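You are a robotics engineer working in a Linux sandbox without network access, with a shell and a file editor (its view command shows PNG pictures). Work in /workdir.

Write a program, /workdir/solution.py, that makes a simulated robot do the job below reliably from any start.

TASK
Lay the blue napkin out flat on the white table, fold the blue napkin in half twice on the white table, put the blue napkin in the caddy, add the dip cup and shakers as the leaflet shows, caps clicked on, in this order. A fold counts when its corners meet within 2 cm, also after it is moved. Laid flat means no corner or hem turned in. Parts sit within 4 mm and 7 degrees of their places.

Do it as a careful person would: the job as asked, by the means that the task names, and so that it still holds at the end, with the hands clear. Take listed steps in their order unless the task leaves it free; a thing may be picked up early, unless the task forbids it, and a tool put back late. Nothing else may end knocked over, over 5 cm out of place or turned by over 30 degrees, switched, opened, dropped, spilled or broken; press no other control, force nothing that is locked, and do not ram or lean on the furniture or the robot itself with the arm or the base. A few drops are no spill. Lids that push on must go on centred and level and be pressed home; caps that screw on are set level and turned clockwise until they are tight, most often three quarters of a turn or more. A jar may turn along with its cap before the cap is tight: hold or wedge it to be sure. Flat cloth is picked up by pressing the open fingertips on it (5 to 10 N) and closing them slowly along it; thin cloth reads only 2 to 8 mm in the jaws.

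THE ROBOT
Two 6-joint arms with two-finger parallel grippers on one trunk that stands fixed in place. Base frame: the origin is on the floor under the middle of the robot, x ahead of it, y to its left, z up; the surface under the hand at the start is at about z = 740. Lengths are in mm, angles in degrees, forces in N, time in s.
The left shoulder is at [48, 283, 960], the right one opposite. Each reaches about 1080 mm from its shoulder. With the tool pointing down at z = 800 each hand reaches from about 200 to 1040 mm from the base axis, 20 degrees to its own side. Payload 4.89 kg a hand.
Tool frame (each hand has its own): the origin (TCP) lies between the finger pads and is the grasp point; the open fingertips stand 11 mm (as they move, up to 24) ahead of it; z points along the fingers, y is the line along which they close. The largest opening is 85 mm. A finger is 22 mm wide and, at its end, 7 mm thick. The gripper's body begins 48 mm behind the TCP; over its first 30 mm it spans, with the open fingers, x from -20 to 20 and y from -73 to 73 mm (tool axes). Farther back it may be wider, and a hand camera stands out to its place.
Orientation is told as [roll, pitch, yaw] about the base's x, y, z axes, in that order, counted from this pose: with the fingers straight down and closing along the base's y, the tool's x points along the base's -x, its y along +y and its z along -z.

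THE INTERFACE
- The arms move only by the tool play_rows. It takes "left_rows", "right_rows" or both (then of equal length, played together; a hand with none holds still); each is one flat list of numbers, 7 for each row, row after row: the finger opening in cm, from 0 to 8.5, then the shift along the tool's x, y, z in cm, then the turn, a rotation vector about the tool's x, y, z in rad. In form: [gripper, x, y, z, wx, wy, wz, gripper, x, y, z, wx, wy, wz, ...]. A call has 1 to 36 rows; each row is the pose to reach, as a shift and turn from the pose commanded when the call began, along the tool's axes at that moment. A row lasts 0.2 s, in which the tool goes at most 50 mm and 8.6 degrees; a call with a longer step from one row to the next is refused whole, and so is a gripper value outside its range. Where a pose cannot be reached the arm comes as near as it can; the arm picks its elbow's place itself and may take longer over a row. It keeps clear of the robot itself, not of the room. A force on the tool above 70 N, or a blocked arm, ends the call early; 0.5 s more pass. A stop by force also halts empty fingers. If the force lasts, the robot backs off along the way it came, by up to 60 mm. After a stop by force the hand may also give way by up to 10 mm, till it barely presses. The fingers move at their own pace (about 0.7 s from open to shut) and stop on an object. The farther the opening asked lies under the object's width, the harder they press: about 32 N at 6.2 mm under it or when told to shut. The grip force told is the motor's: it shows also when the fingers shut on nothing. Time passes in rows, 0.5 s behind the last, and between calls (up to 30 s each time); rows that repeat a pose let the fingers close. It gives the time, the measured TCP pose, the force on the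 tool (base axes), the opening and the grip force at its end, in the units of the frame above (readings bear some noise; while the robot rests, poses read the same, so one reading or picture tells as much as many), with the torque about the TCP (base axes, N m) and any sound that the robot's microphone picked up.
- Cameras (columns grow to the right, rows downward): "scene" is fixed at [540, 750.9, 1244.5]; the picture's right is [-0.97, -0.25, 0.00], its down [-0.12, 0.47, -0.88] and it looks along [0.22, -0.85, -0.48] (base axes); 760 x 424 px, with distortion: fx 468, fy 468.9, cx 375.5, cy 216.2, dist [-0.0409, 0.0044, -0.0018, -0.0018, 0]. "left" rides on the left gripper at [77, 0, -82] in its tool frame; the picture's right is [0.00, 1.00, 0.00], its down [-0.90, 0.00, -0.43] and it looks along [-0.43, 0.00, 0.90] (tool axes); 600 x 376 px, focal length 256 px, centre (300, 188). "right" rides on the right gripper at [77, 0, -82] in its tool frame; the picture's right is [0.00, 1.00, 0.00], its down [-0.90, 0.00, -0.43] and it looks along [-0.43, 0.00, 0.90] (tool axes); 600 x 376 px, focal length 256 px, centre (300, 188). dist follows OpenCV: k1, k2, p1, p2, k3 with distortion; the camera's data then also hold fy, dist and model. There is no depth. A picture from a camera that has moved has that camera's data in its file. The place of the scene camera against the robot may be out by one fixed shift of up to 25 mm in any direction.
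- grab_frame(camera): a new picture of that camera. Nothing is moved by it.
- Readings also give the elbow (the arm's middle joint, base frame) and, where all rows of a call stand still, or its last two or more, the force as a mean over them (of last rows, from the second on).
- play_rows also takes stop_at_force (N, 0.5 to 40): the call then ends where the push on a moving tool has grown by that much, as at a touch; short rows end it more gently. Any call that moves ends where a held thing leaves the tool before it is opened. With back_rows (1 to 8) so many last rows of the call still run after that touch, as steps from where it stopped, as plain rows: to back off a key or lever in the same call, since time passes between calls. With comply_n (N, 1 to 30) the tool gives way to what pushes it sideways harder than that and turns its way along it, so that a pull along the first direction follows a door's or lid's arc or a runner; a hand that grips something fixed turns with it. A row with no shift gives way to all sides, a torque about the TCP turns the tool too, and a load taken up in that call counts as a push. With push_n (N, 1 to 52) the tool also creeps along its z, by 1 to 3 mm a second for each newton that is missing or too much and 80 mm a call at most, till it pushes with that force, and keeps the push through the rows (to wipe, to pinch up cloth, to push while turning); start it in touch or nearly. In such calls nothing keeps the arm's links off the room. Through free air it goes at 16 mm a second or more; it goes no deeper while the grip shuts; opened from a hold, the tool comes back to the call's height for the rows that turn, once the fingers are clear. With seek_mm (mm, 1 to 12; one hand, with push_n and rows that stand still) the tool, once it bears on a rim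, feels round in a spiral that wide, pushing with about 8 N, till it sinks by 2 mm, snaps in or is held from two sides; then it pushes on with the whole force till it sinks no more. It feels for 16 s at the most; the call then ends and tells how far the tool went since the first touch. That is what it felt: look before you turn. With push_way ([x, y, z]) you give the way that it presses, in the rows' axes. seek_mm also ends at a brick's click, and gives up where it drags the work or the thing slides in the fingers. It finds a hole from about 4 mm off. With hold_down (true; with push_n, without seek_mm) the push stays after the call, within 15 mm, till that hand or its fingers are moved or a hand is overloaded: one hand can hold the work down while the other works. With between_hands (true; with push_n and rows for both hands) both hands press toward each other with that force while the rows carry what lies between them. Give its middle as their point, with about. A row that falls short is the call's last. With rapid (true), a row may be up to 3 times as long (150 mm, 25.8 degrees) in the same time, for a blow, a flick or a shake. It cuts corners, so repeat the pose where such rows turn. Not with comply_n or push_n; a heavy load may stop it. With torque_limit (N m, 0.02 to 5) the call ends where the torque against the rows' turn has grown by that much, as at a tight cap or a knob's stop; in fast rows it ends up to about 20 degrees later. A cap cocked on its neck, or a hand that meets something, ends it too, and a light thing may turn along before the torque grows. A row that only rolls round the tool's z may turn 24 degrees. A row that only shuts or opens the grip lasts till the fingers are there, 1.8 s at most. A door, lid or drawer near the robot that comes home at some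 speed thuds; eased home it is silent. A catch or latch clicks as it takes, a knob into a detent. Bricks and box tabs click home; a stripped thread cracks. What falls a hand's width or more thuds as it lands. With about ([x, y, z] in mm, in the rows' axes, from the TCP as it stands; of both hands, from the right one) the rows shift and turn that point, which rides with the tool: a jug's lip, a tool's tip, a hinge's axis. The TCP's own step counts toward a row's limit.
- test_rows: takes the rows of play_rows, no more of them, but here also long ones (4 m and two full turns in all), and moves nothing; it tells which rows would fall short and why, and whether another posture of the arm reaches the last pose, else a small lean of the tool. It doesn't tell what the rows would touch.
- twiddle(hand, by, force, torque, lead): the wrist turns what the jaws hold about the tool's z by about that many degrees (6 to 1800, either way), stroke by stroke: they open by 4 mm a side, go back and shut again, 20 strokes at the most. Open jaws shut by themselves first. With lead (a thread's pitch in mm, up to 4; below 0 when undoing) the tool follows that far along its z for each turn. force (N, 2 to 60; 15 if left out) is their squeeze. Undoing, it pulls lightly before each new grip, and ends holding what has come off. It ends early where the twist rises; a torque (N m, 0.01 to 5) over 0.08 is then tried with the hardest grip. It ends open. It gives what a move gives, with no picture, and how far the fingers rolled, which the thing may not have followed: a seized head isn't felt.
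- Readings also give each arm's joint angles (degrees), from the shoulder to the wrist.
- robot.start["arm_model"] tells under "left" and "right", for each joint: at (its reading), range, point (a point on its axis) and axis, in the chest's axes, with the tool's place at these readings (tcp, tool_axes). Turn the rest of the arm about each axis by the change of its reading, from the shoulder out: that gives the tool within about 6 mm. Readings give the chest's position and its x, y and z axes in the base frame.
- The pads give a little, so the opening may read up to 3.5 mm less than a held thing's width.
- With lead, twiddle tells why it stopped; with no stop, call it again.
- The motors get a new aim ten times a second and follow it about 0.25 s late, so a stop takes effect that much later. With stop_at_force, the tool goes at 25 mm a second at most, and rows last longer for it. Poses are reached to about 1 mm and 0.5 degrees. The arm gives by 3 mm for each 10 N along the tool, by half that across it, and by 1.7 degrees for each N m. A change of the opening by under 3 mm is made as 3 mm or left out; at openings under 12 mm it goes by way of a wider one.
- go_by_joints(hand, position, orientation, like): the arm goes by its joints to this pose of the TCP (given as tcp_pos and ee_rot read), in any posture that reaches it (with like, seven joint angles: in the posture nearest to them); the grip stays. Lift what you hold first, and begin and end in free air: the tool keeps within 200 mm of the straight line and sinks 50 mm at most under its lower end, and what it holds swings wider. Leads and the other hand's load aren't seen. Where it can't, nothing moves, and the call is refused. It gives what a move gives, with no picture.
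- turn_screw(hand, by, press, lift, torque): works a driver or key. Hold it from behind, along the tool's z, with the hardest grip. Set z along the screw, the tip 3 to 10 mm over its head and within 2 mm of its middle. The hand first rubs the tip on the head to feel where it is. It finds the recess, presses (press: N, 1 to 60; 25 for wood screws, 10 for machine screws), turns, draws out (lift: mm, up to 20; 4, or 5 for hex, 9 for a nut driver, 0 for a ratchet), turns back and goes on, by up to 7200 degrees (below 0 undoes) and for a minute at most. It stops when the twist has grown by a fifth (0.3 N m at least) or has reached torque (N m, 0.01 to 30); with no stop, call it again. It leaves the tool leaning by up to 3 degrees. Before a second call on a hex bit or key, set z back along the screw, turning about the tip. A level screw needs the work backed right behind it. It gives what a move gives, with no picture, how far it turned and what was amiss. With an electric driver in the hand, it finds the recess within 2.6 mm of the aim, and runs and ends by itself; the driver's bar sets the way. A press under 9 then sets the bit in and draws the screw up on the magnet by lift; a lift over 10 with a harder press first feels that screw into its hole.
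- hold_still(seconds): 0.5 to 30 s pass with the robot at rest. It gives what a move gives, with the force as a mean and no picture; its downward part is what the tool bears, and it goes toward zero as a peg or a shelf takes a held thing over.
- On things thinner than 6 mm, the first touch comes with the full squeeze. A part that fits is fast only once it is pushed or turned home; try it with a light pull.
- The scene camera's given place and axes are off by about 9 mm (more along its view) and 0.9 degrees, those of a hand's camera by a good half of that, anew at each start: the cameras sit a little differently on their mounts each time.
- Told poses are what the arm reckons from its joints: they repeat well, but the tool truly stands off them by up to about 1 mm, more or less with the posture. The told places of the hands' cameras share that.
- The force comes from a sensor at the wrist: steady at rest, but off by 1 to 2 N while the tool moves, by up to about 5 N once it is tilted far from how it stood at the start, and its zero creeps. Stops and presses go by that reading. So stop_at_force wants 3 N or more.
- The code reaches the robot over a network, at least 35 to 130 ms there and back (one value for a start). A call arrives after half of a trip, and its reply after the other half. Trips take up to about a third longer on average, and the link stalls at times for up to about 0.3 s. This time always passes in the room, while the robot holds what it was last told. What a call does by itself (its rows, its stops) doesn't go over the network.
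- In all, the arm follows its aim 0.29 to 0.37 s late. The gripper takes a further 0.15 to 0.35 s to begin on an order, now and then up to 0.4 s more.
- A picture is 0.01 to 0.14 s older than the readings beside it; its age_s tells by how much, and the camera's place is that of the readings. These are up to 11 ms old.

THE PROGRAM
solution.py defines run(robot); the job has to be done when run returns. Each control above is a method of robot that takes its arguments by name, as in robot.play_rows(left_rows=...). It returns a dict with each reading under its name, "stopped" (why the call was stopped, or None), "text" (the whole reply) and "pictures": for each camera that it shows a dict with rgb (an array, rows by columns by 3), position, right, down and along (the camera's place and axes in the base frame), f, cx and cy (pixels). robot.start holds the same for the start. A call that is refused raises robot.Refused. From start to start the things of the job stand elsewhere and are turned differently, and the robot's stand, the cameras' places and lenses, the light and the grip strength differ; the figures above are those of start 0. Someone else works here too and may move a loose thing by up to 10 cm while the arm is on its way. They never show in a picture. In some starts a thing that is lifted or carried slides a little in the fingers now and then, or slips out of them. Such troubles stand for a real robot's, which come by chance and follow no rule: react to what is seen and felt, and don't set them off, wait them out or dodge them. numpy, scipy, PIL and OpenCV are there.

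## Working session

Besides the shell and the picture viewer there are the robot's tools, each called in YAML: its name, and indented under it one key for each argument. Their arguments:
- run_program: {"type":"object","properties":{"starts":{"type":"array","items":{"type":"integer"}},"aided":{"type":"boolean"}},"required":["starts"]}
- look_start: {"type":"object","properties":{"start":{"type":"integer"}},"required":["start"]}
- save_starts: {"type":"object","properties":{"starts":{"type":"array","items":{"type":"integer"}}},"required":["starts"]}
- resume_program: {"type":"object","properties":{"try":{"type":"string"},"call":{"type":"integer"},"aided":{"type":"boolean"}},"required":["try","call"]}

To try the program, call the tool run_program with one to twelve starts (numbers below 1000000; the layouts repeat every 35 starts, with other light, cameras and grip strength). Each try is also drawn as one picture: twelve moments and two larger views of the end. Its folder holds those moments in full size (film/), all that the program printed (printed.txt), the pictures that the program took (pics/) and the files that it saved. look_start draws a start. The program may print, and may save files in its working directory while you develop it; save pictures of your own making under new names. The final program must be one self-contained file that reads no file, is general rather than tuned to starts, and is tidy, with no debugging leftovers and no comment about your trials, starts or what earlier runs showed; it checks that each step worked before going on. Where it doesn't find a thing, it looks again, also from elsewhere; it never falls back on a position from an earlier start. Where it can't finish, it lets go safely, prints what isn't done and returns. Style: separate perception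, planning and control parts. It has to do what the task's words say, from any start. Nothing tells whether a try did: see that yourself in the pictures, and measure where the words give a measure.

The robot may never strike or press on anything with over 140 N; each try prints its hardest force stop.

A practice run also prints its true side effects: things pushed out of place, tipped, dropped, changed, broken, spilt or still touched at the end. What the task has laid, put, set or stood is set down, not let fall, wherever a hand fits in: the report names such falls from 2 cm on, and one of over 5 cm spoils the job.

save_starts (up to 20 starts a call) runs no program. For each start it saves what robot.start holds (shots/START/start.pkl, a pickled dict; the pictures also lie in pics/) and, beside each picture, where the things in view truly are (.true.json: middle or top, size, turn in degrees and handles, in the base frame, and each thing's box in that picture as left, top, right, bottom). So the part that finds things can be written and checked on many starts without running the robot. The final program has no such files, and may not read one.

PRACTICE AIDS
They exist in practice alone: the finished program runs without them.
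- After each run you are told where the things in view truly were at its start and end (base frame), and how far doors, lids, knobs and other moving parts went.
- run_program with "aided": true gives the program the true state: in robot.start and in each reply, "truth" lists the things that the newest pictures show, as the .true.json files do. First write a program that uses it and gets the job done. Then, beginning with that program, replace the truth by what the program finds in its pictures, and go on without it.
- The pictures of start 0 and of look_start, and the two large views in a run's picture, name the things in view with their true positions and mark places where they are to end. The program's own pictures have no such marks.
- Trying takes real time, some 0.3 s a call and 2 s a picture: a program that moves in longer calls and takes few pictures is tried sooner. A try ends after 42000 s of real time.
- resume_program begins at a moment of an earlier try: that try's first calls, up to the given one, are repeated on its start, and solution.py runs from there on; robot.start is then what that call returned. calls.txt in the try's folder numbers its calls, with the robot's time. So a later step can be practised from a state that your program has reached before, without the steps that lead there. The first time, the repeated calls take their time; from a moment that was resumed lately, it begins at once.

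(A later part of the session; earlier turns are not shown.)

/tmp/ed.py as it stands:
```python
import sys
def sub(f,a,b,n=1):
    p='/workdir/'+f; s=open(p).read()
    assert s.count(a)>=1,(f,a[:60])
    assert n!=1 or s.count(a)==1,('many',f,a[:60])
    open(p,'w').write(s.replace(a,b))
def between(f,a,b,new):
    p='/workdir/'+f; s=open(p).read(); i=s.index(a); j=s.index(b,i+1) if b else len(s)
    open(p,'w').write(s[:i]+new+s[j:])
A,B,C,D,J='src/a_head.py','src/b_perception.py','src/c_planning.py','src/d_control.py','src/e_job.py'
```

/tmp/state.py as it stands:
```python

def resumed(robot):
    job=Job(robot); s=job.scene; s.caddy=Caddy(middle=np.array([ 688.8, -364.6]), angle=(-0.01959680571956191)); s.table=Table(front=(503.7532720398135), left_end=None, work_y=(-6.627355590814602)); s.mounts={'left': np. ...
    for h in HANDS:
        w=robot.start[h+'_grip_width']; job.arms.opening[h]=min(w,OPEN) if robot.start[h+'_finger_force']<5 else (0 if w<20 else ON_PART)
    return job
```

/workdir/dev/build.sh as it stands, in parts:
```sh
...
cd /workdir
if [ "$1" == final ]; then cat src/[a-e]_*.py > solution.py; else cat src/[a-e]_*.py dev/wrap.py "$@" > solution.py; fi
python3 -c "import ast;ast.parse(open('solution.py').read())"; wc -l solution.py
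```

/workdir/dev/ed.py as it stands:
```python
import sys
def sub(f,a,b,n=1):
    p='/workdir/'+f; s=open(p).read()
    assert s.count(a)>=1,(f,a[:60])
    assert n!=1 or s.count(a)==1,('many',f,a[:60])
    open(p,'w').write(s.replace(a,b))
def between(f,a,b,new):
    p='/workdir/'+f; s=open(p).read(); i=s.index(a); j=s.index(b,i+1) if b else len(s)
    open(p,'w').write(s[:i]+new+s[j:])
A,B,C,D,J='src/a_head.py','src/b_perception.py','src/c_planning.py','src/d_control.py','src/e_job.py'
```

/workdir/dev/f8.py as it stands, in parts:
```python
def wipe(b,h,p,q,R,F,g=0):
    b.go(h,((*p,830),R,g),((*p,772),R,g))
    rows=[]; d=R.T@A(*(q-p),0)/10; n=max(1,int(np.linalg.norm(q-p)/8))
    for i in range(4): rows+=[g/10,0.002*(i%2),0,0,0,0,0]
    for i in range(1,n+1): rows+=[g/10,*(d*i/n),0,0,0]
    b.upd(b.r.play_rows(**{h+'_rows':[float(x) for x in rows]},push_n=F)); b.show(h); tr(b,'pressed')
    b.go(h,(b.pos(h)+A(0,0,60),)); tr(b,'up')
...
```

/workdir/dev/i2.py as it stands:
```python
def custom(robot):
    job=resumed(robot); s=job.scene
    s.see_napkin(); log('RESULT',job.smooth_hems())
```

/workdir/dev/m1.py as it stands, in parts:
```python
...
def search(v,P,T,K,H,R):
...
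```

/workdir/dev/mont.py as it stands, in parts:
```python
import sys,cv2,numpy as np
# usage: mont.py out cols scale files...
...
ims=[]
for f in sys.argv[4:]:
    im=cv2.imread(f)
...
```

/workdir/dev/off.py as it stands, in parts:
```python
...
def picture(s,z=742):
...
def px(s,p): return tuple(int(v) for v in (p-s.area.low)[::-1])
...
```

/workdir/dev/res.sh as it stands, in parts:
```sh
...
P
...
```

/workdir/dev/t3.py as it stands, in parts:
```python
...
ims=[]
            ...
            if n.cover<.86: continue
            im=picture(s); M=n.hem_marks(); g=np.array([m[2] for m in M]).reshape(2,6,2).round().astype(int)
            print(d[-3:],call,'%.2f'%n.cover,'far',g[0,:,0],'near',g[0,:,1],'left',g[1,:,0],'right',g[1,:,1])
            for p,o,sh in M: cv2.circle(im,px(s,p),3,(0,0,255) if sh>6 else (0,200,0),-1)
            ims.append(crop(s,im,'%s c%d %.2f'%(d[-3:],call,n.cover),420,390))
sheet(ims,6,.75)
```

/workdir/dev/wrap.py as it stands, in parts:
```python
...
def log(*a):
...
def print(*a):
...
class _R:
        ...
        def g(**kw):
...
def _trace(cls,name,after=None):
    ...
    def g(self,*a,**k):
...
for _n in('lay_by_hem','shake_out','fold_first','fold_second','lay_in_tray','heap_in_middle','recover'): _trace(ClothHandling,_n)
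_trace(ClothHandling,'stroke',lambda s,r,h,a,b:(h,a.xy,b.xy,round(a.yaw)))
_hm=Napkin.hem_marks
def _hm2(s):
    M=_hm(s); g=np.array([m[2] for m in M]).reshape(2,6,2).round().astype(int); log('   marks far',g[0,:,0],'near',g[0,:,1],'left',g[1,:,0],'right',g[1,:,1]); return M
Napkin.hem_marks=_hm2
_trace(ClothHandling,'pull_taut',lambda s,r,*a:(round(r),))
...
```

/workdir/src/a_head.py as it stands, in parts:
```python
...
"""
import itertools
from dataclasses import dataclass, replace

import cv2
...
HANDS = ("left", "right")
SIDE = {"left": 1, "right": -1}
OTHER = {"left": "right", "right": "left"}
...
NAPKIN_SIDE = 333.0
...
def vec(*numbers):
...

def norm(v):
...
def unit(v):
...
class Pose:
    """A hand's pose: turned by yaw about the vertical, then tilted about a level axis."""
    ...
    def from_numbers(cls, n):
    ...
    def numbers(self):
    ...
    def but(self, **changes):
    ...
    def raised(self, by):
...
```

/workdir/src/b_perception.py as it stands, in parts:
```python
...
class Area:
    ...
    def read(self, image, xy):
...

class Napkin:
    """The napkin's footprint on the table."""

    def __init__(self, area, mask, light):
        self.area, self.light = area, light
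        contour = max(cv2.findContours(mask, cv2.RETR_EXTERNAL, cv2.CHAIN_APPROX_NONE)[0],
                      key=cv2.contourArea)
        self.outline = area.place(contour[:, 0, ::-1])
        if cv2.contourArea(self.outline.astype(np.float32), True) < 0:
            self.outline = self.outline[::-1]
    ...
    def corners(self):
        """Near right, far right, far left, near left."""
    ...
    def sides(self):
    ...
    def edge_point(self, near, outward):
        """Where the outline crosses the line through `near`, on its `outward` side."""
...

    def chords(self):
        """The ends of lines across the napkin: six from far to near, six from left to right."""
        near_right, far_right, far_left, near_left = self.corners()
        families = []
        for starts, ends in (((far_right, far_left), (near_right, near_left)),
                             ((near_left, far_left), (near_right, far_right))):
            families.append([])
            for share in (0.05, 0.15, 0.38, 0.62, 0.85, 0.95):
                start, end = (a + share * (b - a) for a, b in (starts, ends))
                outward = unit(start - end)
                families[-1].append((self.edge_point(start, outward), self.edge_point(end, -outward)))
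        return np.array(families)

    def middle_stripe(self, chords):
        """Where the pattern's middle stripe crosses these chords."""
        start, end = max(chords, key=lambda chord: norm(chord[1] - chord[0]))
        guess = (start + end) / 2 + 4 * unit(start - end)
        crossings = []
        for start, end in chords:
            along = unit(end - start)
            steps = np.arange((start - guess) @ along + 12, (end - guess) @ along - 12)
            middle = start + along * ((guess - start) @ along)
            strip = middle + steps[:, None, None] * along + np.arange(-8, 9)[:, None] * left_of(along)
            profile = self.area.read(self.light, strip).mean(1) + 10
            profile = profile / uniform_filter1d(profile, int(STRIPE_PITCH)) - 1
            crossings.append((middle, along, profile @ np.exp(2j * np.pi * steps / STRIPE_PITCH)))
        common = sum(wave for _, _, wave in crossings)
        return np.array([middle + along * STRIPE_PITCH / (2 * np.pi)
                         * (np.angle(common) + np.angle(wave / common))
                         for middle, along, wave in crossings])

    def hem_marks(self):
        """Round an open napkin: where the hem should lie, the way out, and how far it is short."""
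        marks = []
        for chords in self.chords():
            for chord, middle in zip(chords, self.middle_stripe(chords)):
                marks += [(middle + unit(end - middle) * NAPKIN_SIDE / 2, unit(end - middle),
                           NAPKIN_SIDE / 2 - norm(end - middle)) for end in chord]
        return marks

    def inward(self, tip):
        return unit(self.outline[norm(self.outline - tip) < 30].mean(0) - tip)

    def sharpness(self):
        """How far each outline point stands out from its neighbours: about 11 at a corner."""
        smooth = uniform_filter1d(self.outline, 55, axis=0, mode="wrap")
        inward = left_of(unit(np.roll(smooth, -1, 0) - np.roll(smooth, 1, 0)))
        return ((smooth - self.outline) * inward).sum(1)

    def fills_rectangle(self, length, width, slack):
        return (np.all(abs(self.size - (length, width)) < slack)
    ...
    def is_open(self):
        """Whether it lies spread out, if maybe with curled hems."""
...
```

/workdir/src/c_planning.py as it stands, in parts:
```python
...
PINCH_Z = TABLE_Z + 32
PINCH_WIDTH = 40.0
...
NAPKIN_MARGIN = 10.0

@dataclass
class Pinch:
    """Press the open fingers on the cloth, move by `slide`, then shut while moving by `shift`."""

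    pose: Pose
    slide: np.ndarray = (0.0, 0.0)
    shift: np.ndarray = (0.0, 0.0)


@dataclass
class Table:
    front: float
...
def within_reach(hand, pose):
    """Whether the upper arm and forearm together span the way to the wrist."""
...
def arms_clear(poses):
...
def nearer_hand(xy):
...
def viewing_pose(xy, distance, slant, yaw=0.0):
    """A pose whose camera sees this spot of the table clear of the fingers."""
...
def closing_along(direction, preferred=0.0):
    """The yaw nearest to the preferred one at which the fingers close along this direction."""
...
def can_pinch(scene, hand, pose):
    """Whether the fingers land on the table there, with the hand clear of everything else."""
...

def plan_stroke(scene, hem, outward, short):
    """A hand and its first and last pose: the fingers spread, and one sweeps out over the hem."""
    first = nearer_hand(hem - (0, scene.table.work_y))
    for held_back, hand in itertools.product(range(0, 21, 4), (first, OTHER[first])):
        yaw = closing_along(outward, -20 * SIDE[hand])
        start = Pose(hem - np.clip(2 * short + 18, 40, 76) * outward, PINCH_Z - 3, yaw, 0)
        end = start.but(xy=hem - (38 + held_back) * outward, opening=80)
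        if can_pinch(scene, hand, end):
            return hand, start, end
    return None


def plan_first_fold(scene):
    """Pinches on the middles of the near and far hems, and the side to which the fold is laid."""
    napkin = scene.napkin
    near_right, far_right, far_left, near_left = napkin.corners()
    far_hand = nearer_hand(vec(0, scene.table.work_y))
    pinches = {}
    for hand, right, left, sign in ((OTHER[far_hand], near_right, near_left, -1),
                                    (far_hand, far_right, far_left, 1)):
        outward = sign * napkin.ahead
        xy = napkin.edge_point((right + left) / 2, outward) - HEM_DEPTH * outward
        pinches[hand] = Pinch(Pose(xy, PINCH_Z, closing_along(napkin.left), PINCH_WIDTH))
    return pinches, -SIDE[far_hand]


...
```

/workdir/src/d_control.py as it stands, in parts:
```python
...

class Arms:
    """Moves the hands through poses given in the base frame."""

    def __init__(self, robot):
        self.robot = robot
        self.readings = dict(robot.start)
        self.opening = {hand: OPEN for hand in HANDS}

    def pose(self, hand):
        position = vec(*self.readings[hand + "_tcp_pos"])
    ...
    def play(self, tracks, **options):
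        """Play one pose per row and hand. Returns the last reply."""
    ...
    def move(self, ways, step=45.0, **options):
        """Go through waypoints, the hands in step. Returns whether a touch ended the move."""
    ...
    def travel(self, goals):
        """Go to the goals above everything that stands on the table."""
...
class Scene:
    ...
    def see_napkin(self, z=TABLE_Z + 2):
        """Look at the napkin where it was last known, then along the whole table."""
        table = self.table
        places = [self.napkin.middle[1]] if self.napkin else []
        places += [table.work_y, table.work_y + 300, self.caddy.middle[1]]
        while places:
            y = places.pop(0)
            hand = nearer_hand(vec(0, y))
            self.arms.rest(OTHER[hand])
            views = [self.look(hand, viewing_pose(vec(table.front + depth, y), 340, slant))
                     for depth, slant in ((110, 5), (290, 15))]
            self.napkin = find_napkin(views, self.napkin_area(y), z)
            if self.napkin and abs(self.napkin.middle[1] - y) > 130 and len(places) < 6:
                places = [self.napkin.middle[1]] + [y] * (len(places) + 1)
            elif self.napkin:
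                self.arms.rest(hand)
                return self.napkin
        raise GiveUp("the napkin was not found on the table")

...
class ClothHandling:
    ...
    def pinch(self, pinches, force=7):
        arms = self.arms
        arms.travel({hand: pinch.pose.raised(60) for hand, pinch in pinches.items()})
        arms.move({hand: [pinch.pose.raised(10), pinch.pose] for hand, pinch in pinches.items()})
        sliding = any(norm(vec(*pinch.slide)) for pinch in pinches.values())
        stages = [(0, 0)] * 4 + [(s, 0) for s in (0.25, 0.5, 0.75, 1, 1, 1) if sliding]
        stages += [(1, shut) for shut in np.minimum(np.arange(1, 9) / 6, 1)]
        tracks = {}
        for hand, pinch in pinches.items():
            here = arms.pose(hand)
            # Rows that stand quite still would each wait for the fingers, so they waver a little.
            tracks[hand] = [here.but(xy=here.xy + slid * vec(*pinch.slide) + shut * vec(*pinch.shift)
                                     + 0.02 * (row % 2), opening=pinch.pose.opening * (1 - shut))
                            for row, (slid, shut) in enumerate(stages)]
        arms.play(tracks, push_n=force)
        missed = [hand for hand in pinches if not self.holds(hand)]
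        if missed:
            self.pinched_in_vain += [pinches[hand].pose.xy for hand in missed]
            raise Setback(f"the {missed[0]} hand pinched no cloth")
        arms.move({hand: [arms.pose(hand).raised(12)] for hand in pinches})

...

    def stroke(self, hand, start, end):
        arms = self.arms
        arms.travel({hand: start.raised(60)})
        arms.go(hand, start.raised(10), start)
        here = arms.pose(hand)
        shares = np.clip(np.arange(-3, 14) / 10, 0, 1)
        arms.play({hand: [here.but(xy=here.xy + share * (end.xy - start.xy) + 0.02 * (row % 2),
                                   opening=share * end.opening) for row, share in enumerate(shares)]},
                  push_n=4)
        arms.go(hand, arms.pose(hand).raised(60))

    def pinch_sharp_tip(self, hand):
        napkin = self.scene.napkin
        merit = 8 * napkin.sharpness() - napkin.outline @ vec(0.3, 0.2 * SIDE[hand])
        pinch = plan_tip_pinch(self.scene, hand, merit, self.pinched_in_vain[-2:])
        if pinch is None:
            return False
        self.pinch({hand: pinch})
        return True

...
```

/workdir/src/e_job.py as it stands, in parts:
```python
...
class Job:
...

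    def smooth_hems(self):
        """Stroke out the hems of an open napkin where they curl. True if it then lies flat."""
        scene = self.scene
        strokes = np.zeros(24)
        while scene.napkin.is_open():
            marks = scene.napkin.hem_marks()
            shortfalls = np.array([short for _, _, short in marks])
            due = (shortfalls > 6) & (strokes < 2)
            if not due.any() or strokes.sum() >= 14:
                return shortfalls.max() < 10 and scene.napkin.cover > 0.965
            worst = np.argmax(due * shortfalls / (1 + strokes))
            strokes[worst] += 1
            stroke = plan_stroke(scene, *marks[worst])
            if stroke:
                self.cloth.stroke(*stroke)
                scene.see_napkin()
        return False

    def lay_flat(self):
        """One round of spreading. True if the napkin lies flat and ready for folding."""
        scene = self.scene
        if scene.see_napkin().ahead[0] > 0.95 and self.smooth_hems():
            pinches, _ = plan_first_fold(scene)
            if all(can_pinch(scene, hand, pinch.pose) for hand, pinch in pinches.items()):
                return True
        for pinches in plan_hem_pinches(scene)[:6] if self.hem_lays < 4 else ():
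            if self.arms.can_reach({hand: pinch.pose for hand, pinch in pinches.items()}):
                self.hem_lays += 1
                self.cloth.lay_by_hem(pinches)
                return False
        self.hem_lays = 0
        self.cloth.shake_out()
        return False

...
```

```bash
cd /workdir && python3 - <<'E'
exec(open('/workdir/dev/ed.py').read())
sub(C,'''def plan_stroke(scene, hem, outward, short):''','''def plan_pull(scene):
    """First and last poses that pull an open napkin up to the table's front, if it's far off."""
    napkin = scene.napkin
    near_right, _, _, near_left = napkin.corners()
    wipes = {}
    for hand, share in zip(HANDS, (0.85, 0.15)):
        hem = napkin.edge_point(near_right + share * (near_left - near_right), -napkin.ahead)
        start = Pose(hem + 35 * napkin.ahead, PINCH_Z - 3, 0.0, PINCH_WIDTH)
        spare = max(hem[0] - scene.table.front - NAPKIN_MARGIN, 0)
        wipes[hand] = start, start.but(xy=start.xy - (spare, 0))
    return wipes if max(norm(a.xy - b.xy) for a, b in wipes.values()) > 8 else None


def plan_stroke(scene, hem, outward, short):''')
sub(C,'''    """A hand and its first and last pose: the fingers spread, and one sweeps out over the hem."""''',
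'''    """A hand's first and last pose: the fingers spread, and one of them sweeps out over the hem."""''')
sub(C,"            return hand, start, end\n","            return {hand: (start, end)}\n")
between(D,"    def stroke(self, hand, start, end):","    def pinch_sharp_tip",'''    def wipe(self, wipes):
        """Press lightly on the cloth with each hand, from its first pose to its last."""
        arms = self.arms
        arms.travel({hand: start.raised(60) for hand, (start, _) in wipes.items()})
        arms.move({hand: [start.raised(10), start] for hand, (start, _) in wipes.items()})
        tracks = {}
        for hand, (start, end) in wipes.items():
            here, change = arms.pose(hand).numbers(), end.numbers() - start.numbers()
            tracks[hand] = wavering([Pose.from_numbers(here + share * change)
                                     for share in np.clip(np.arange(-3, 14) / 10, 0, 1)])
        arms.play(tracks, push_n=4)
        arms.move({hand: [arms.pose(hand).raised(60)] for hand in wipes})

''')
between(D,"            # Rows that stand quite still would","        arms.play(tracks, push_n=force)",'''            tracks[hand] = wavering([
                here.but(xy=here.xy + slid * vec(*pinch.slide) + shut * vec(*pinch.shift),
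                         opening=pinch.pose.opening * (1 - shut)) for slid, shut in stages])
''')
sub(D,"class Arms:\n",'''def wavering(track):
    """Rows that stand quite still would each wait for the fingers, so they waver a little."""
    return [pose.but(xy=pose.xy + 0.02 * (row % 2)) for row, pose in enumerate(track)]


class Arms:
''')
sub(J,'''            stroke = plan_stroke(scene, *marks[worst])
            if stroke:
                self.cloth.stroke(*stroke)
''','''            wipes = plan_pull(scene) if marks[worst][0][0] > scene.table.back + 6 else None
            wipes = wipes or plan_stroke(scene, *marks[worst])
            if wipes:
                self.cloth.wipe(wipes)
''')
sub('dev/wrap.py',"_trace(ClothHandling,'stroke',lambda s,r,h,a,b:(h,a.xy,b.xy,round(a.yaw)))","_trace(ClothHandling,'wipe',lambda s,r,w:[(h,a.xy,b.xy,round(a.yaw)) for h,(a,b) in w.items()])")
E
dev/res.sh 026_start103 dev/i2.py
```

```text
1718 solution.py
```

resume_program:
  try: "026_start103"
  call: 134
  aided: true

```text
start 103: the program ran to its end; ended at 484 s after 101 calls; force stops 0; side effects: none; picture: runs/029_start103/film.png
truly, at the start (base frame, mm): blue napkin middle [853.0, 256.0, 759.0], its own corners [[758.0, 303.0, 741.0], [763.0, 209.0, 747.0], [891.0, 307.0, 773.0], [908.0, 357.0, 741.0]], 19% lying open; white table top [820.0, -55.0, 740.0], turned 0.0 degrees; caddy top [657.0, -365.0, 745.0], turned -90.0 degrees; salt shaker middle [569.0, 280.0, 775.0], turned 154.0 degrees; pepper shaker middle [745.0, 329.0, 775.0], turned -38.0 degrees; dip cup middle [653.0, 452.0, 762.0], turned 21.0 degrees; shaker cap middle [561.0, 101.0, 748.0], turned 101.0 degrees; shaker cap middle [666.0, 188.0, 748.0], turned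 103.0 degrees; caddy middle [689.0, -365.0, 754.0], turned -90.0 degrees; caddy leaflet middle [987.0, -107.0, 873.0], turned -87.0 degrees
truly, at the end (base frame, mm): blue napkin middle [683.0, -45.0, 741.0], its own corners [[515.0, -204.0, 747.0], [527.0, 118.0, 753.0], [858.0, 114.0, 741.0], [830.0, -209.0, 762.0]], 98% lying open; white table top [820.0, -55.0, 740.0], turned 0.0 degrees; caddy top [657.0, -365.0, 745.0], turned -90.0 degrees; salt shaker middle [574.0, 319.0, 775.0], turned 154.0 degrees; pepper shaker middle [745.0, 329.0, 775.0], turned -38.0 degrees; dip cup middle [653.0, 452.0, 762.0], turned 21.0 degrees; shaker cap middle [549.0, 426.0, 748.0], turned 101.0 degrees; shaker cap middle [825.0, 390.0, 748.0], turned 103.0 degrees; caddy middle [689.0, -365.0, 754.0], turned -90.0 degrees
```

```bash
cd /workdir && cut -c1-250 runs/029_start103/log.txt | sed 's/sides.*cover/cover/; s/near \[[0-9, ]*\] max.*//'; python3 dev/mont.py dev/a.jpg 5 0.7 runs/029_start103/nap_*.jpg
```

```text
[269 c4 4s] napkin [690.1 -37.3] size [309.4 332.1] ang 1 cover 0.892 TRUE open 0.90 top 753 K [[541, -201, 747], [540, 119, 753], [816, 128, 747], [815, -198, 750]] 
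[273 c5 7s]    marks far [32 31 32 31 30 29] near [-1 -3 -4 -2 -4 -4] left [4 4 4 3 2 0] right [1 2 4 1 5 1]
[282 c9 29s] wipe ('left', array([570.8,  72.5]), array([548.8,  72.5]), 0) ('right', array([ 574.7, -153. ]), array([ 548.8, -153. ]), 0)
[290 c14 35s] napkin [667.3 -37.3] size [309. 332.] ang 0 cover 0.897 TRUE open 0.90 top 753 K [[515, -201, 747], [519, 119, 753], [795, 126, 746], [792, -201, 751]] 
[293 c15 38s]    marks far [31 31 31 31 29 30] near [-2 -4 -3 -3 -3 -4] left [ 4  4  3  3  3 -1] right [0 1 3 2 3 2]
[304 c19 55s] wipe ('right', array([ 773. , -185.1]), array([ 811. , -185.8]), 89)
[309 c23 60s] napkin [671.6 -39.4] size [308.8 333.8] ang 1 cover 0.900 TRUE open 0.91 top 753 K [[524, -208, 747], [519, 116, 753], [794, 126, 742], [805, -203, 744]] 
[313 c24 62s]    marks far [30 30 32 31 30 30] near [-3 -4 -2  0 -3 -3] left [2 1 1 2 4 2] right [-2 -2  0  0  3 -1]
[324 c28 79s] wipe ('left', array([775.3,   1.7]), array([809.3,   2.5]), -89)
[333 c33 88s] napkin [713.6 -36.3] size [339.4 335. ] ang -2 cover 0.929 TRUE open 0.93 top 758 K [[543, -196, 747], [554, 124, 753], [885, 121, 748], [820, -201, 742]] 
[337 c34 90s]    marks far [32 33 29 14 -1 -1] near [-3 -4 -3 -2 -3 -3] left [4 4 5 4 2 1] right [ 0  1  2 -3  5  2]
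[347 c38 105s] wipe ('left', array([583.9,  80.6]), array([548.7,  80.6]), 0) ('right', array([ 577.7, -144.1]), array([ 548.7, -144.1]), 0)
[354 c43 110s] napkin [681.6 -34.1] size [336.9 330.1] ang -0 cover 0.933 TRUE open 0.94 top 760 K [[516, -197, 747], [520, 124, 753], [852, 128, 741], [795, -198, 742]] 
[358 c44 113s]    marks far [30 31 27 15  0  2] near [-2 -4 -3 -2 -3 -3] left [  3   2   4   4   3 -32] right [ 1  1  1  0  3 36]
[368 c48 128s] wipe ('right', array([ 806.5, -158.4]), array([ 802.8, -196.2]), -6)
[372 c52 133s] napkin [669.3 -40.5] size [308.2 337.4] ang -2 cover 0.901 TRUE open 0.91 top 753 K [[514, -198, 747], [525, 121, 753], [800, 122, 745], [792, -213, 744]] 
[376 c53 135s]    marks far [30 31 32 31 32 30] near [-3 -4 -3 -3 -4 -4] left [3 2 3 2 2 0] right [ 1  2  2 -1 -2 -4]
[386 c57 153s] wipe ('left', array([780.3,  72.2]), array([810.3,  71.4]), -92)
[395 c62 160s] napkin [691.  -40.5] size [338.2 333. ] ang -4 cover 0.907 TRUE open 0.91 top 754 K [[517, -194, 747], [540, 129, 753], [871, 109, 741], [796, -206, 744]] 
[399 c63 163s]    marks far [31 32 31 27 13  0] near [-3 -4 -1 -1 -3 -3] left [  2   2   4   7 -25 -17] right [-1 -1  1 -1 36 28]
[409 c67 175s] wipe ('right', array([ 779.6, -163.3]), array([ 773.9, -200.9]), -9)
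[414 c71 179s] napkin [692.7 -47.2] size [337.3 334.8] ang -6 cover 0.922 TRUE open 0.93 top 754 K [[513, -195, 747], [545, 124, 753], [875, 97, 746], [789, -222, 744]] 
[418 c72 181s]    marks far [32 34 31 21 14  0] near [-3 -3 -1  0 -2 -2] left [3 2 2 1 1 5] right [ 1  1 -1 -3 -1 -3]
[428 c76 197s] wipe ('right', array([ 776.6, -170.2]), array([ 810.4, -173.8]), 84)
[433 c80 202s] napkin [701.4 -50.1] size [337.2 333.7] ang -3 cover 0.976 TRUE open 0.98 top 762 K [[526, -206, 747], [548, 117, 753], [877, 101, 741], [844, -219, 762]] 
[437 c81 204s]    marks far [10  2  1  2  7  0] near [-2 -3 -1  0 -1 -2] left [2 1 2 2 2 3] right [-1 -1  2  2  3  2]
[447 c85 222s] wipe ('left', array([576.2,  72.4]), array([548.7,  72.4]), 0) ('right', array([ 563.4, -154.6]), array([ 548.7, -154.6]), 0)
[454 c90 227s] napkin [680.4 -45.5] size [338.4 333.1] ang -1 cover 0.976 TRUE open 0.98 top 763 K [[512, -207, 747], [520, 116, 753], [851, 114, 741], [830, -208, 763]] 
[458 c91 230s]    marks far [10  3  1  3  7  0] near [-2 -2  0 -1 -2 -1] left [2 1 3 3 3 4] right [ 0 -1  0  1  2  0]
[471 c95 252s] wipe ('left', array([809.9,  64.7]), array([807.9,  64.7]), -92)
[480 c100 259s] napkin [684.3 -44.1] size [338.5 333.1] ang -2 cover 0.978 TRUE open 0.98 top 762 K [[515, -204, 747], [527, 118, 753], [858, 114, 741], [830, -209, 762]] 
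[484 c101 262s]    marks far [11  4  2  4  0  0] near [-1 -2 -1 -1 -3 -3] left [3 3 5 3 2 1] right [0 0 0 0 2 1]
[484 c101 262s] RESULT False
[484 c101 262s] END TRUE open 0.98 top 762 K [[515, -204, 747], [527, 118, 753], [858, 114, 741], [830, -209, 762]] 
```

View /workdir/dev/a.jpg

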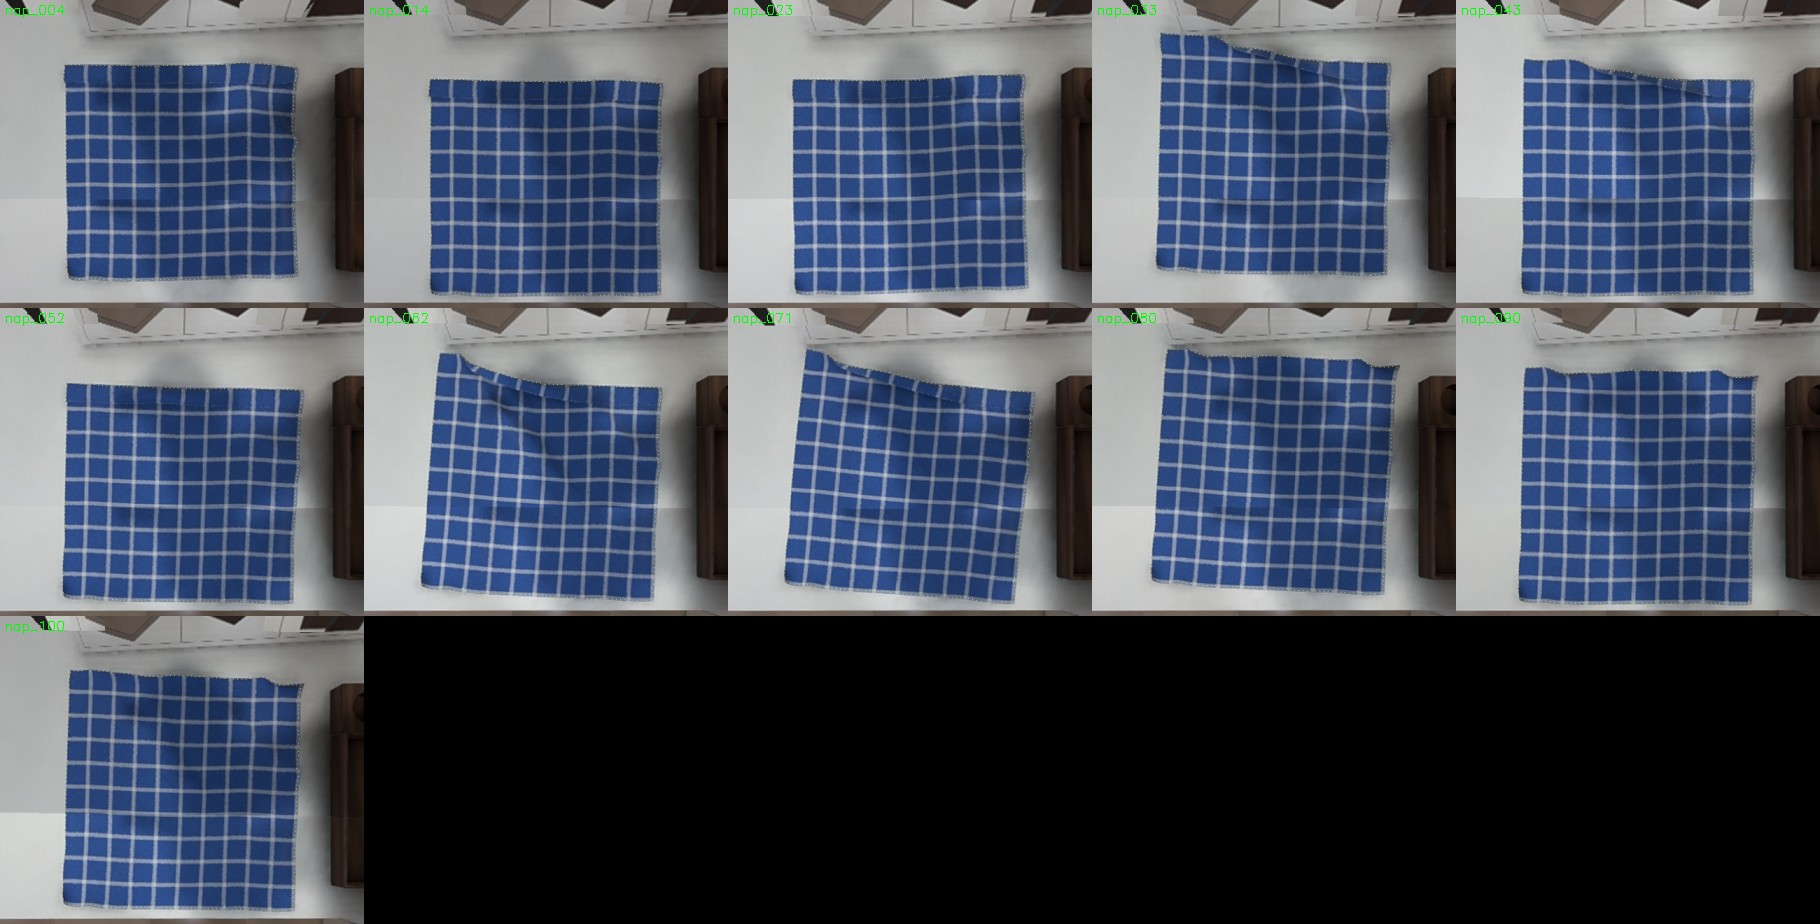

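```bash
cd /workdir && python3 - <<'E'
exec(open('/workdir/dev/ed.py').read())
between(B,"    def chords(self):","    def middle_stripe",'''    def chords(self, sideways, shares):
        """The ends of lines across the napkin, from left to right or from far to near."""
        near_right, far_right, far_left, near_left = self.corners()
        hems = (((near_left, far_left), (near_right, far_right)) if sideways
                else ((far_right, far_left), (near_right, near_left)))
        chords = []
        for share in shares:
            start, end = (a + share * (b - a) for a, b in hems)
            outward = unit(start - end)
            chords.append((self.edge_point(start, outward), self.edge_point(end, -outward)))
        return np.array(chords)

''')
between(B,"    def hem_marks(self):","    def inward(self, tip):",'''    def hem_marks(self):
        """Marks along the far, near, left and right hem of an open napkin, and at its corners."""
        hems = []
        for sideways, shares in ((False, (0.05, 0.15, 0.38, 0.62, 0.85, 0.95)),
                                 (True, (0.15, 0.38, 0.62, 0.85))):
            chords = self.chords(sideways, shares)
            middles = self.middle_stripe(chords)
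            hems += [[HemMark(middle + unit(end - middle) * NAPKIN_SIDE / 2, unit(end - middle),
                              NAPKIN_SIDE / 2 - norm(end - middle))
                      for end, middle in zip(ends, middles)] for ends in chords.swapaxes(0, 1)]
        far, near, left, right = hems
        corners = []
        for end, side in ((far[0], right[-1]), (far[-1], left[-1]), (near[0], right[0]), (near[-1], left[0])):
            place = end.place + side.outward * ((side.place - end.place) @ side.outward)
            outward = unit(end.outward + side.outward)
            corners.append(HemMark(place, outward, ((place - self.outline) @ outward).min() - 3))
        return far + near + left + right + corners

''')
sub(B,'''class Napkin:
''','''@dataclass
class HemMark:
    """Where the hem would lie if it were flat, the way out there, and how far it falls short."""

    place: np.ndarray
    outward: np.ndarray
    short: float


class Napkin:
''')
between(C,"def plan_stroke(scene, hem, outward, short):","def plan_first_fold",'''def plan_stroke(scene, hand, mark):
    """A first and a last pose between which the fingers spread and one sweeps out over the hem."""
    start = Pose(mark.place - np.clip(2 * mark.short + 18, 40, 76) * mark.outward, PINCH_Z - 3,
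                 closing_along(mark.outward, -20 * SIDE[hand]), 0)
    for held_back in range(0, 17, 4):
        end = start.but(xy=mark.place - (38 + held_back) * mark.outward, opening=80)
        if can_pinch(scene, hand, end):
            return start, end
    return None


def plan_smoothing(scene, marks, strokes):
    """Strokes for the worst curls, one for each hand if both fit. Counts them in `strokes`."""
    wipes = {}
    for index in sorted(range(len(marks)), key=lambda i: -marks[i].short / (1 + strokes[i])):
        mark = marks[index]
        if mark.short < 6 or strokes[index] >= 2:
            continue
        if mark.place[0] > scene.table.back + 8 and not wipes and plan_pull(scene):
            return plan_pull(scene)
        hand = nearer_hand(mark.place - scene.napkin.middle)
        stroke = hand not in wipes and plan_stroke(scene, hand, mark)
        if stroke and wipes:
            beside = wipes[OTHER[hand]][1]
            if (norm(beside.xy - stroke[1].xy) < 215
                    or not arms_clear({hand: stroke[1], OTHER[hand]: beside})):
                continue
        if stroke:
            wipes[hand] = stroke
            strokes[index] += 1
    return wipes


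''')
between(J,"    def smooth_hems(self):","    def lay_flat",'''    def smooth_hems(self):
        """Stroke out the hems of an open napkin where they curl. True if it then lies flat."""
        scene, strokes = self.scene, Counter()
        for rounds_left in range(12, -1, -1):
            if not scene.napkin.is_open():
                return False
            marks = scene.napkin.hem_marks()
            wipes = plan_smoothing(scene, marks, strokes)
            if not (wipes and rounds_left):
                return max(mark.short for mark in marks) < 10 and scene.napkin.cover > 0.965
            self.cloth.wipe(wipes)
            scene.see_napkin()

''')
sub(A,"import itertools\n","import itertools\nfrom collections import Counter\n")
sub(D,'''        arms = self.arms
        arms.travel({hand: start.raised(60) for hand, (start, _) in wipes.items()})''','''        arms = self.arms
        arms.travel({hand: start.raised(60) for hand, (start, _) in wipes.items()})''')
between('dev/wrap.py',"    M=_hm(s); g=","Napkin.hem_marks=_hm2","    M=_hm(s); g=np.array([m.short for m in M]).round().astype(int); log('   marks far',g[:6],'near',g[6:12],'left',g[12:16],'right',g[16:20],'corners',g[20:]); return M\n")
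between('dev/t3.py',"            im=picture(s); M=","            ims.append","""            im=picture(s); M=n.hem_marks(); g=np.array([m.short for m in M]).round().astype(int)
            K=np.array(eval(re.search(r'K (.*?) near',b).group(1))); z=[K[np.argmin(norm(K[:,:2]-m.place))] for m in M[20:]]
            print(d[-3:],call,'%.2f'%n.cover,'far',g[:6],'near',g[6:12],'left',g[12:16],'right',g[16:20],'corners',g[20:],'true',[(int(norm(k[:2]-m.place)),int(k[2]-741)) for k,m in zip(z,M[20:])])
            for m in M: cv2.circle(im,px(s,m.place),3,(0,0,255) if m.short>6 else (0,200,0),-1)
""")
E
python3 dev/t3.py 026 lay_by_hem 100 101 103 105 113 114 119
```

```text
100 129 0.96 far [9 8 7 7 7 4] near [1 1 3 1 0 4] left [1 2 0 0] right [4 3 5 2] corners [ 8 -1  1  5] true [(19, 9), (5, 13), (2, 1), (7, 2)]
100 145 0.99 far [11  5  0  1  2 14] near [ 0 -2 -2 -1 -1 -1] left [-2 -3 -2 -2] right [3 4 5 3] corners [ 4 10  0 -2] true [(15, 14), (19, 13), (2, 0), (4, 1)]
100 160 0.97 far [9 7 5 3 6 4] near [2 1 0 1 2 4] left [1 3 2 1] right [0 0 3 1] corners [ 8  0 -1  4] true [(19, 10), (4, 12), (1, 0), (7, 1)]
100 175 0.98 far [13  6  1 -1  4 16] near [ 0 -1 -2 -1 -2 -2] left [ 0 -1  0  0] right [1 4 5 4] corners [ 7 10 -1 -2] true [(17, 13), (20, 14), (2, 0), (5, 2)]
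100 215 0.90 far [30 31 26 22 25 20] near [7 0 0 2 0 1] left [4 4 4 4] right [-1  2  3  4] corners [31 14  2  1] true [(39, 16), (32, 1), (5, 10), (6, 6)]
101 122 0.95 far [27 18  4  7 10  8] near [-1  1  2  2  1  0] left [3 2 4 3] right [0 0 1 5] corners [23  4  0  0] true [(58, 6), (12, 13), (3, 0), (0, 0)]
101 137 0.97 far [14  8  2  2  8 11] near [-1 -3 -2 -1 -3 -1] left [3 4 4 4] right [ 0  0  1 -1] corners [6 6 1 0] true [(15, 13), (15, 13), (3, 0), (1, 1)]
101 152 0.94 far [25 11  7  6 13 12] near [5 2 3 3 1 1] left [3 4 4 4] right [-2  1  3  7] corners [19 10  2  1] true [(33, 26), (17, 13), (7, 2), (1, 0)]
101 167 0.98 far [15  6 -1  2  9 12] near [-3 -2 -2 -2 -2 -1] left [4 5 4 3] right [ 0 -1  0  0] corners [10  7 -2  0] true [(18, 14), (17, 13), (3, 3), (0, 0)]
101 206 0.91 far [26 29 29 32 30 29] near [-3 -5 -3 -3 -3 -2] left [-1 -1 -1 -1] right [2 5 5 5] corners [14 15  5  1] true [(43, 5), (46, 6), (8, 0), (2, 0)]
103 134 0.89 far [32 30 32 30 30 29] near [-2 -4 -4 -2 -4 -4] left [3 3 3 3] right [2 5 0 4] corners [25 20  2  2] true [(59, 9), (56, 6), (2, 6), (10, 12)]
103 150 0.95 far [19 12  1  7  9  8] near [1 3 4 1 1 0] left [1 1 3 4] right [-1  2  2  3] corners [17 23  2 -1] true [(28, 21), (27, 15), (3, 0), (0, 0)]
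103 165 0.88 far [33 35 33 32 32 29] near [ 2  0 -1 -2 -5 -1] left [3 6 6 7] right [2 2 1 1] corners [21 19  2  4] true [(48, 6), (44, 8), (3, 0), (11, 10)]
103 181 0.97 far [ 6  7  1  1  7 12] near [2 1 3 3 4 3] left [3 2 2 3] right [-1 -2  1 -2] corners [ 3 18  3  1] true [(11, 16), (24, 13), (2, 0), (2, 0)]
103 221 0.88 far [ 4  5  4  1 -1 -3] near [4 5 5 2 1 7] left [34 33 33 33] right [ 2  2  0 -2] corners [ 3 21  3 31] true [(18, 3), (32, 5), (31, 0), (50, 11)]
105 135 0.95 far [ 9 13 11  8 13 14] near [-2 -4 -2 -1 -3 -1] left [4 3 5 6] right [1 3 0 0] corners [ 1 13  1  3] true [(8, 11), (21, 12), (4, 0), (8, 0)]
105 151 0.98 far [ 3  5 -3 -1  5  5] near [3 1 3 1 2 1] left [5 4 2 3] right [-1  0 -1  0] corners [-4 11  2  2] true [(4, 14), (19, 12), (3, 0), (3, 0)]
113 120 0.96 far [6 8 5 6 7 9] near [ 0 -2 -1 -2 -1  0] left [2 2 1 0] right [5 3 4 5] corners [3 5 3 2] true [(10, 12), (4, 0), (8, 5), (1, 0)]
113 135 0.97 far [ 8  2  2  1 -1  0] near [3 2 3 2 1 2] left [-1  1  2  2] right [3 3 4 5] corners [10  2  3 -1] true [(16, 16), (13, 12), (1, 1), (3, 8)]
113 150 0.97 far [ 7 11  2  5  5  7] near [-1 -3  0 -2 -1 -1] left [ 0  2  0 -1] right [5 5 6 6] corners [4 4 3 0] true [(13, 15), (3, 0), (8, 0), (4, 0)]
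113 165 0.96 far [8 1 0 3 4 4] near [3 3 2 2 2 2] left [-1  1  3  5] right [4 4 5 4] corners [ 8 11  2 -1] true [(16, 14), (20, 11), (2, 3), (3, 10)]
113 205 0.90 far [26 28 28 27 26 20] near [ 2  1  1 -1  1  2] left [4 5 5 3] right [ 0  0 -1  0] corners [16  5  1  5] true [(49, 11), (23, 22), (1, 0), (4, 2)]
114 131 0.97 far [ 8  2 -4 -1  5  8] near [1 2 3 1 1 3] left [2 3 4 1] right [6 5 5 4] corners [6 2 4 1] true [(14, 12), (13, 13), (6, 0), (3, 7)]
114 146 0.98 far [11  8  3  3  6 12] near [ 0 -2 -1 -2 -2 -2] left [-2  0  1 -3] right [2 3 4 5] corners [ 7  4  0 -3] true [(17, 15), (15, 13), (3, 0), (8, 0)]
114 217 0.88 far [ 1  8 30 40 46 42] near [-2 -1  1  0 -1  1] left [ 2  7 11 20] right [-2  1  2 -2] corners [-2 41 -2  6] true [(5, 10), (72, 10), (5, 1), (21, 7)]
119 165 0.95 far [15 16 11 12 17 17] near [-3 -1  0 -2 -3 -2] left [4 4 3 2] right [3 0 1 0] corners [ 8 10  1  2] true [(22, 12), (28, 16), (3, 0), (6, 7)]
119 180 0.90 far [22 22 25 27 27 28] near [1 0 1 1 1 1] left [2 2 3 3] right [1 1 2 0] corners [ 9 24  1  4] true [(39, 4), (35, 8), (4, 0), (7, 0)]
119 195 0.96 far [15 15  3  7 14 13] near [-3 -2 -2 -1 -2  0] left [4 3 3 3] right [ 1  0  1 -1] corners [ 8  8 -2  6] true [(21, 12), (21, 14), (5, 1), (9, 4)]
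```

```bash
cd /workdir && python3 - <<'E'
exec(open('/workdir/dev/ed.py').read())
sub(D,"for depth, slant in ((110, 5), (290, 15))]","for depth, slant in ((100, 5), (290, 0))]")
E
python3 - <<'E'
exec(open('/workdir/dev/off.py').read())
for y in (-107,0,93,380):
  h=nearer_hand(vec(0,y))
  for d,s in((100,5),(290,0),(290,15)):
    p=viewing_pose(vec(504+d,y),340,s); print(y,d,s,p.xy,round(p.z),p.tilt,within_reach(h,p))
E
dev/res.sh 026_start103 dev/i2.py
```

```text
-107 100 5 [ 635.1 -107. ] 984 [-0.  10.5] True
-107 290 0 [ 846.3 -107. ] 980 [-0.  15.5] False
-107 290 15 [ 782.3 -107. ] 986 [-0.   0.5] True
0 100 5 [635.1   0. ] 984 [-0.  10.5] True
0 290 0 [846.3   0. ] 980 [-0.  15.5] False
0 290 15 [782.3   0. ] 986 [-0.   0.5] True
93 100 5 [635.1  93. ] 984 [-0.  10.5] True
93 290 0 [846.3  93. ] 980 [-0.  15.5] False
93 290 15 [782.3  93. ] 986 [-0.   0.5] True
380 100 5 [635.1 380. ] 984 [-0.  10.5] True
380 290 0 [846.3 380. ] 980 [-0.  15.5] True
380 290 15 [782.3 380. ] 986 [-0.   0.5] True
1751 solution.py
```

resume_program:
  try: "026_start103"
  call: 134
  aided: true

```text
start 103: the program ran to its end; ended at 340 s after 35 calls; force stops 0; side effects: none; picture: runs/030_start103/film.png
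truly, at the start (base frame, mm): blue napkin middle [853.0, 256.0, 759.0], its own corners [[758.0, 303.0, 741.0], [763.0, 209.0, 747.0], [891.0, 307.0, 773.0], [908.0, 357.0, 741.0]], 19% lying open; white table top [820.0, -55.0, 740.0], turned 0.0 degrees; caddy top [657.0, -365.0, 745.0], turned -90.0 degrees; salt shaker middle [569.0, 280.0, 775.0], turned 154.0 degrees; pepper shaker middle [745.0, 329.0, 775.0], turned -38.0 degrees; dip cup middle [653.0, 452.0, 762.0], turned 21.0 degrees; shaker cap middle [561.0, 101.0, 748.0], turned 101.0 degrees; shaker cap middle [666.0, 188.0, 748.0], turned 103.0 degrees; caddy middle [689.0, -365.0, 754.0], turned -90.0 degrees; caddy leaflet middle [987.0, -107.0, 873.0], turned -87.0 degrees
truly, at the end (base frame, mm): blue napkin middle [680.0, -39.0, 741.0], its own corners [[515.0, -202.0, 747.0], [519.0, 121.0, 753.0], [845.0, 126.0, 751.0], [846.0, -203.0, 743.0]], 99% lying open; white table top [820.0, -55.0, 740.0], turned 0.0 degrees; caddy top [657.0, -365.0, 745.0], turned -90.0 degrees; salt shaker middle [574.0, 319.0, 775.0], turned 154.0 degrees; pepper shaker middle [745.0, 329.0, 775.0], turned -38.0 degrees; dip cup middle [653.0, 452.0, 762.0], turned 21.0 degrees; shaker cap middle [549.0, 426.0, 748.0], turned 101.0 degrees; shaker cap middle [825.0, 390.0, 748.0], turned 103.0 degrees; caddy middle [689.0, -365.0, 754.0], turned -90.0 degrees
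```

```bash
cd /workdir && cat > dev/lg.sh <<'E'
#!/bin/bash
cut -c1-260 /workdir/runs/$1/log.txt | sed 's/sides.*cover/cover/; s/ max [0-9]*$//; s/array//g' | tail -n +${2:-1}
E
chmod +x dev/lg.sh; dev/lg.sh 030_start103;  python3 dev/mont.py dev/a.jpg 5 0.7 runs/030_start103/nap_*.jpg
```

```text
[269 c4 3s] napkin [689.5 -36.8] size [309.3 334.1] ang 0 cover 0.892 TRUE open 0.90 top 753 K [[541, -201, 747], [540, 119, 753], [816, 128, 747], [815, -198, 750]] near [274, 276, 276, 274]
[273 c5 6s]    marks far [32 32 32 30 31 29] near [-2 -3 -4 -3 -3 -4] left [4 4 3 2] right [2 5 1 3] corners [25 20  1  2]
[283 c9 26s] wipe ('left', ([571. ,  73.2]), ([548.8,  73.2]), 0) ('right', ([ 573.7, -152.9]), ([ 548.8, -152.9]), 0)
[290 c14 31s] napkin [667.3 -37.8] size [309. 334.] ang 0 cover 0.898 TRUE open 0.90 top 753 K [[516, -201, 747], [518, 118, 753], [795, 127, 747], [794, -200, 751]] near [278, 277, 277, 278]
[294 c15 34s]    marks far [31 30 31 30 29 29] near [-3 -3 -3 -2 -3 -3] left [4 3 2 3] right [0 3 2 1] corners [23 20  1  2]
[304 c19 55s] wipe ('right', ([ 774.2, -186.3]), ([ 808.2, -187.2]), 89) ('left', ([775.1, 108.8]), ([809.1, 108.8]), -90)
[314 c24 63s] napkin [704.2 -37.8] size [332.9 333.9] ang -0 cover 0.960 TRUE open 0.97 top 754 K [[538, -202, 747], [546, 122, 753], [864, 123, 753], [867, -199, 744]] near [324, 318, 318, 322]
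[318 c25 65s]    marks far [ 3  3  7  8 10 14] near [-2 -1  1  1 -1 -3] left [ 2  2  5 10] right [-2  2  1 -1] corners [ 4 13  0  1]
[328 c29 82s] wipe ('left', ([576.7,  78.4]), ([548.8,  78.4]), 0) ('right', ([ 572.7, -148.4]), ([ 548.8, -148.4]), 0)
[335 c34 87s] napkin [681.3 -36.8] size [337. 334.] ang 0 cover 0.982 TRUE open 0.99 top 753 K [[515, -202, 747], [519, 121, 753], [845, 126, 751], [846, -203, 743]] near [323, 323, 326, 329]
[339 c35 90s]    marks far [1 0 2 2 4 6] near [-2 -2 -1 -1 -2 -3] left [2 3 2 4] right [-1  0  1  0] corners [2 1 0 2]
[339 c35 90s] RESULT True
[339 c35 90s] END TRUE open 0.99 top 753 K [[515, -202, 747], [519, 121, 753], [845, 126, 751], [846, -203, 743]] near [323, 323, 326, 329]
```

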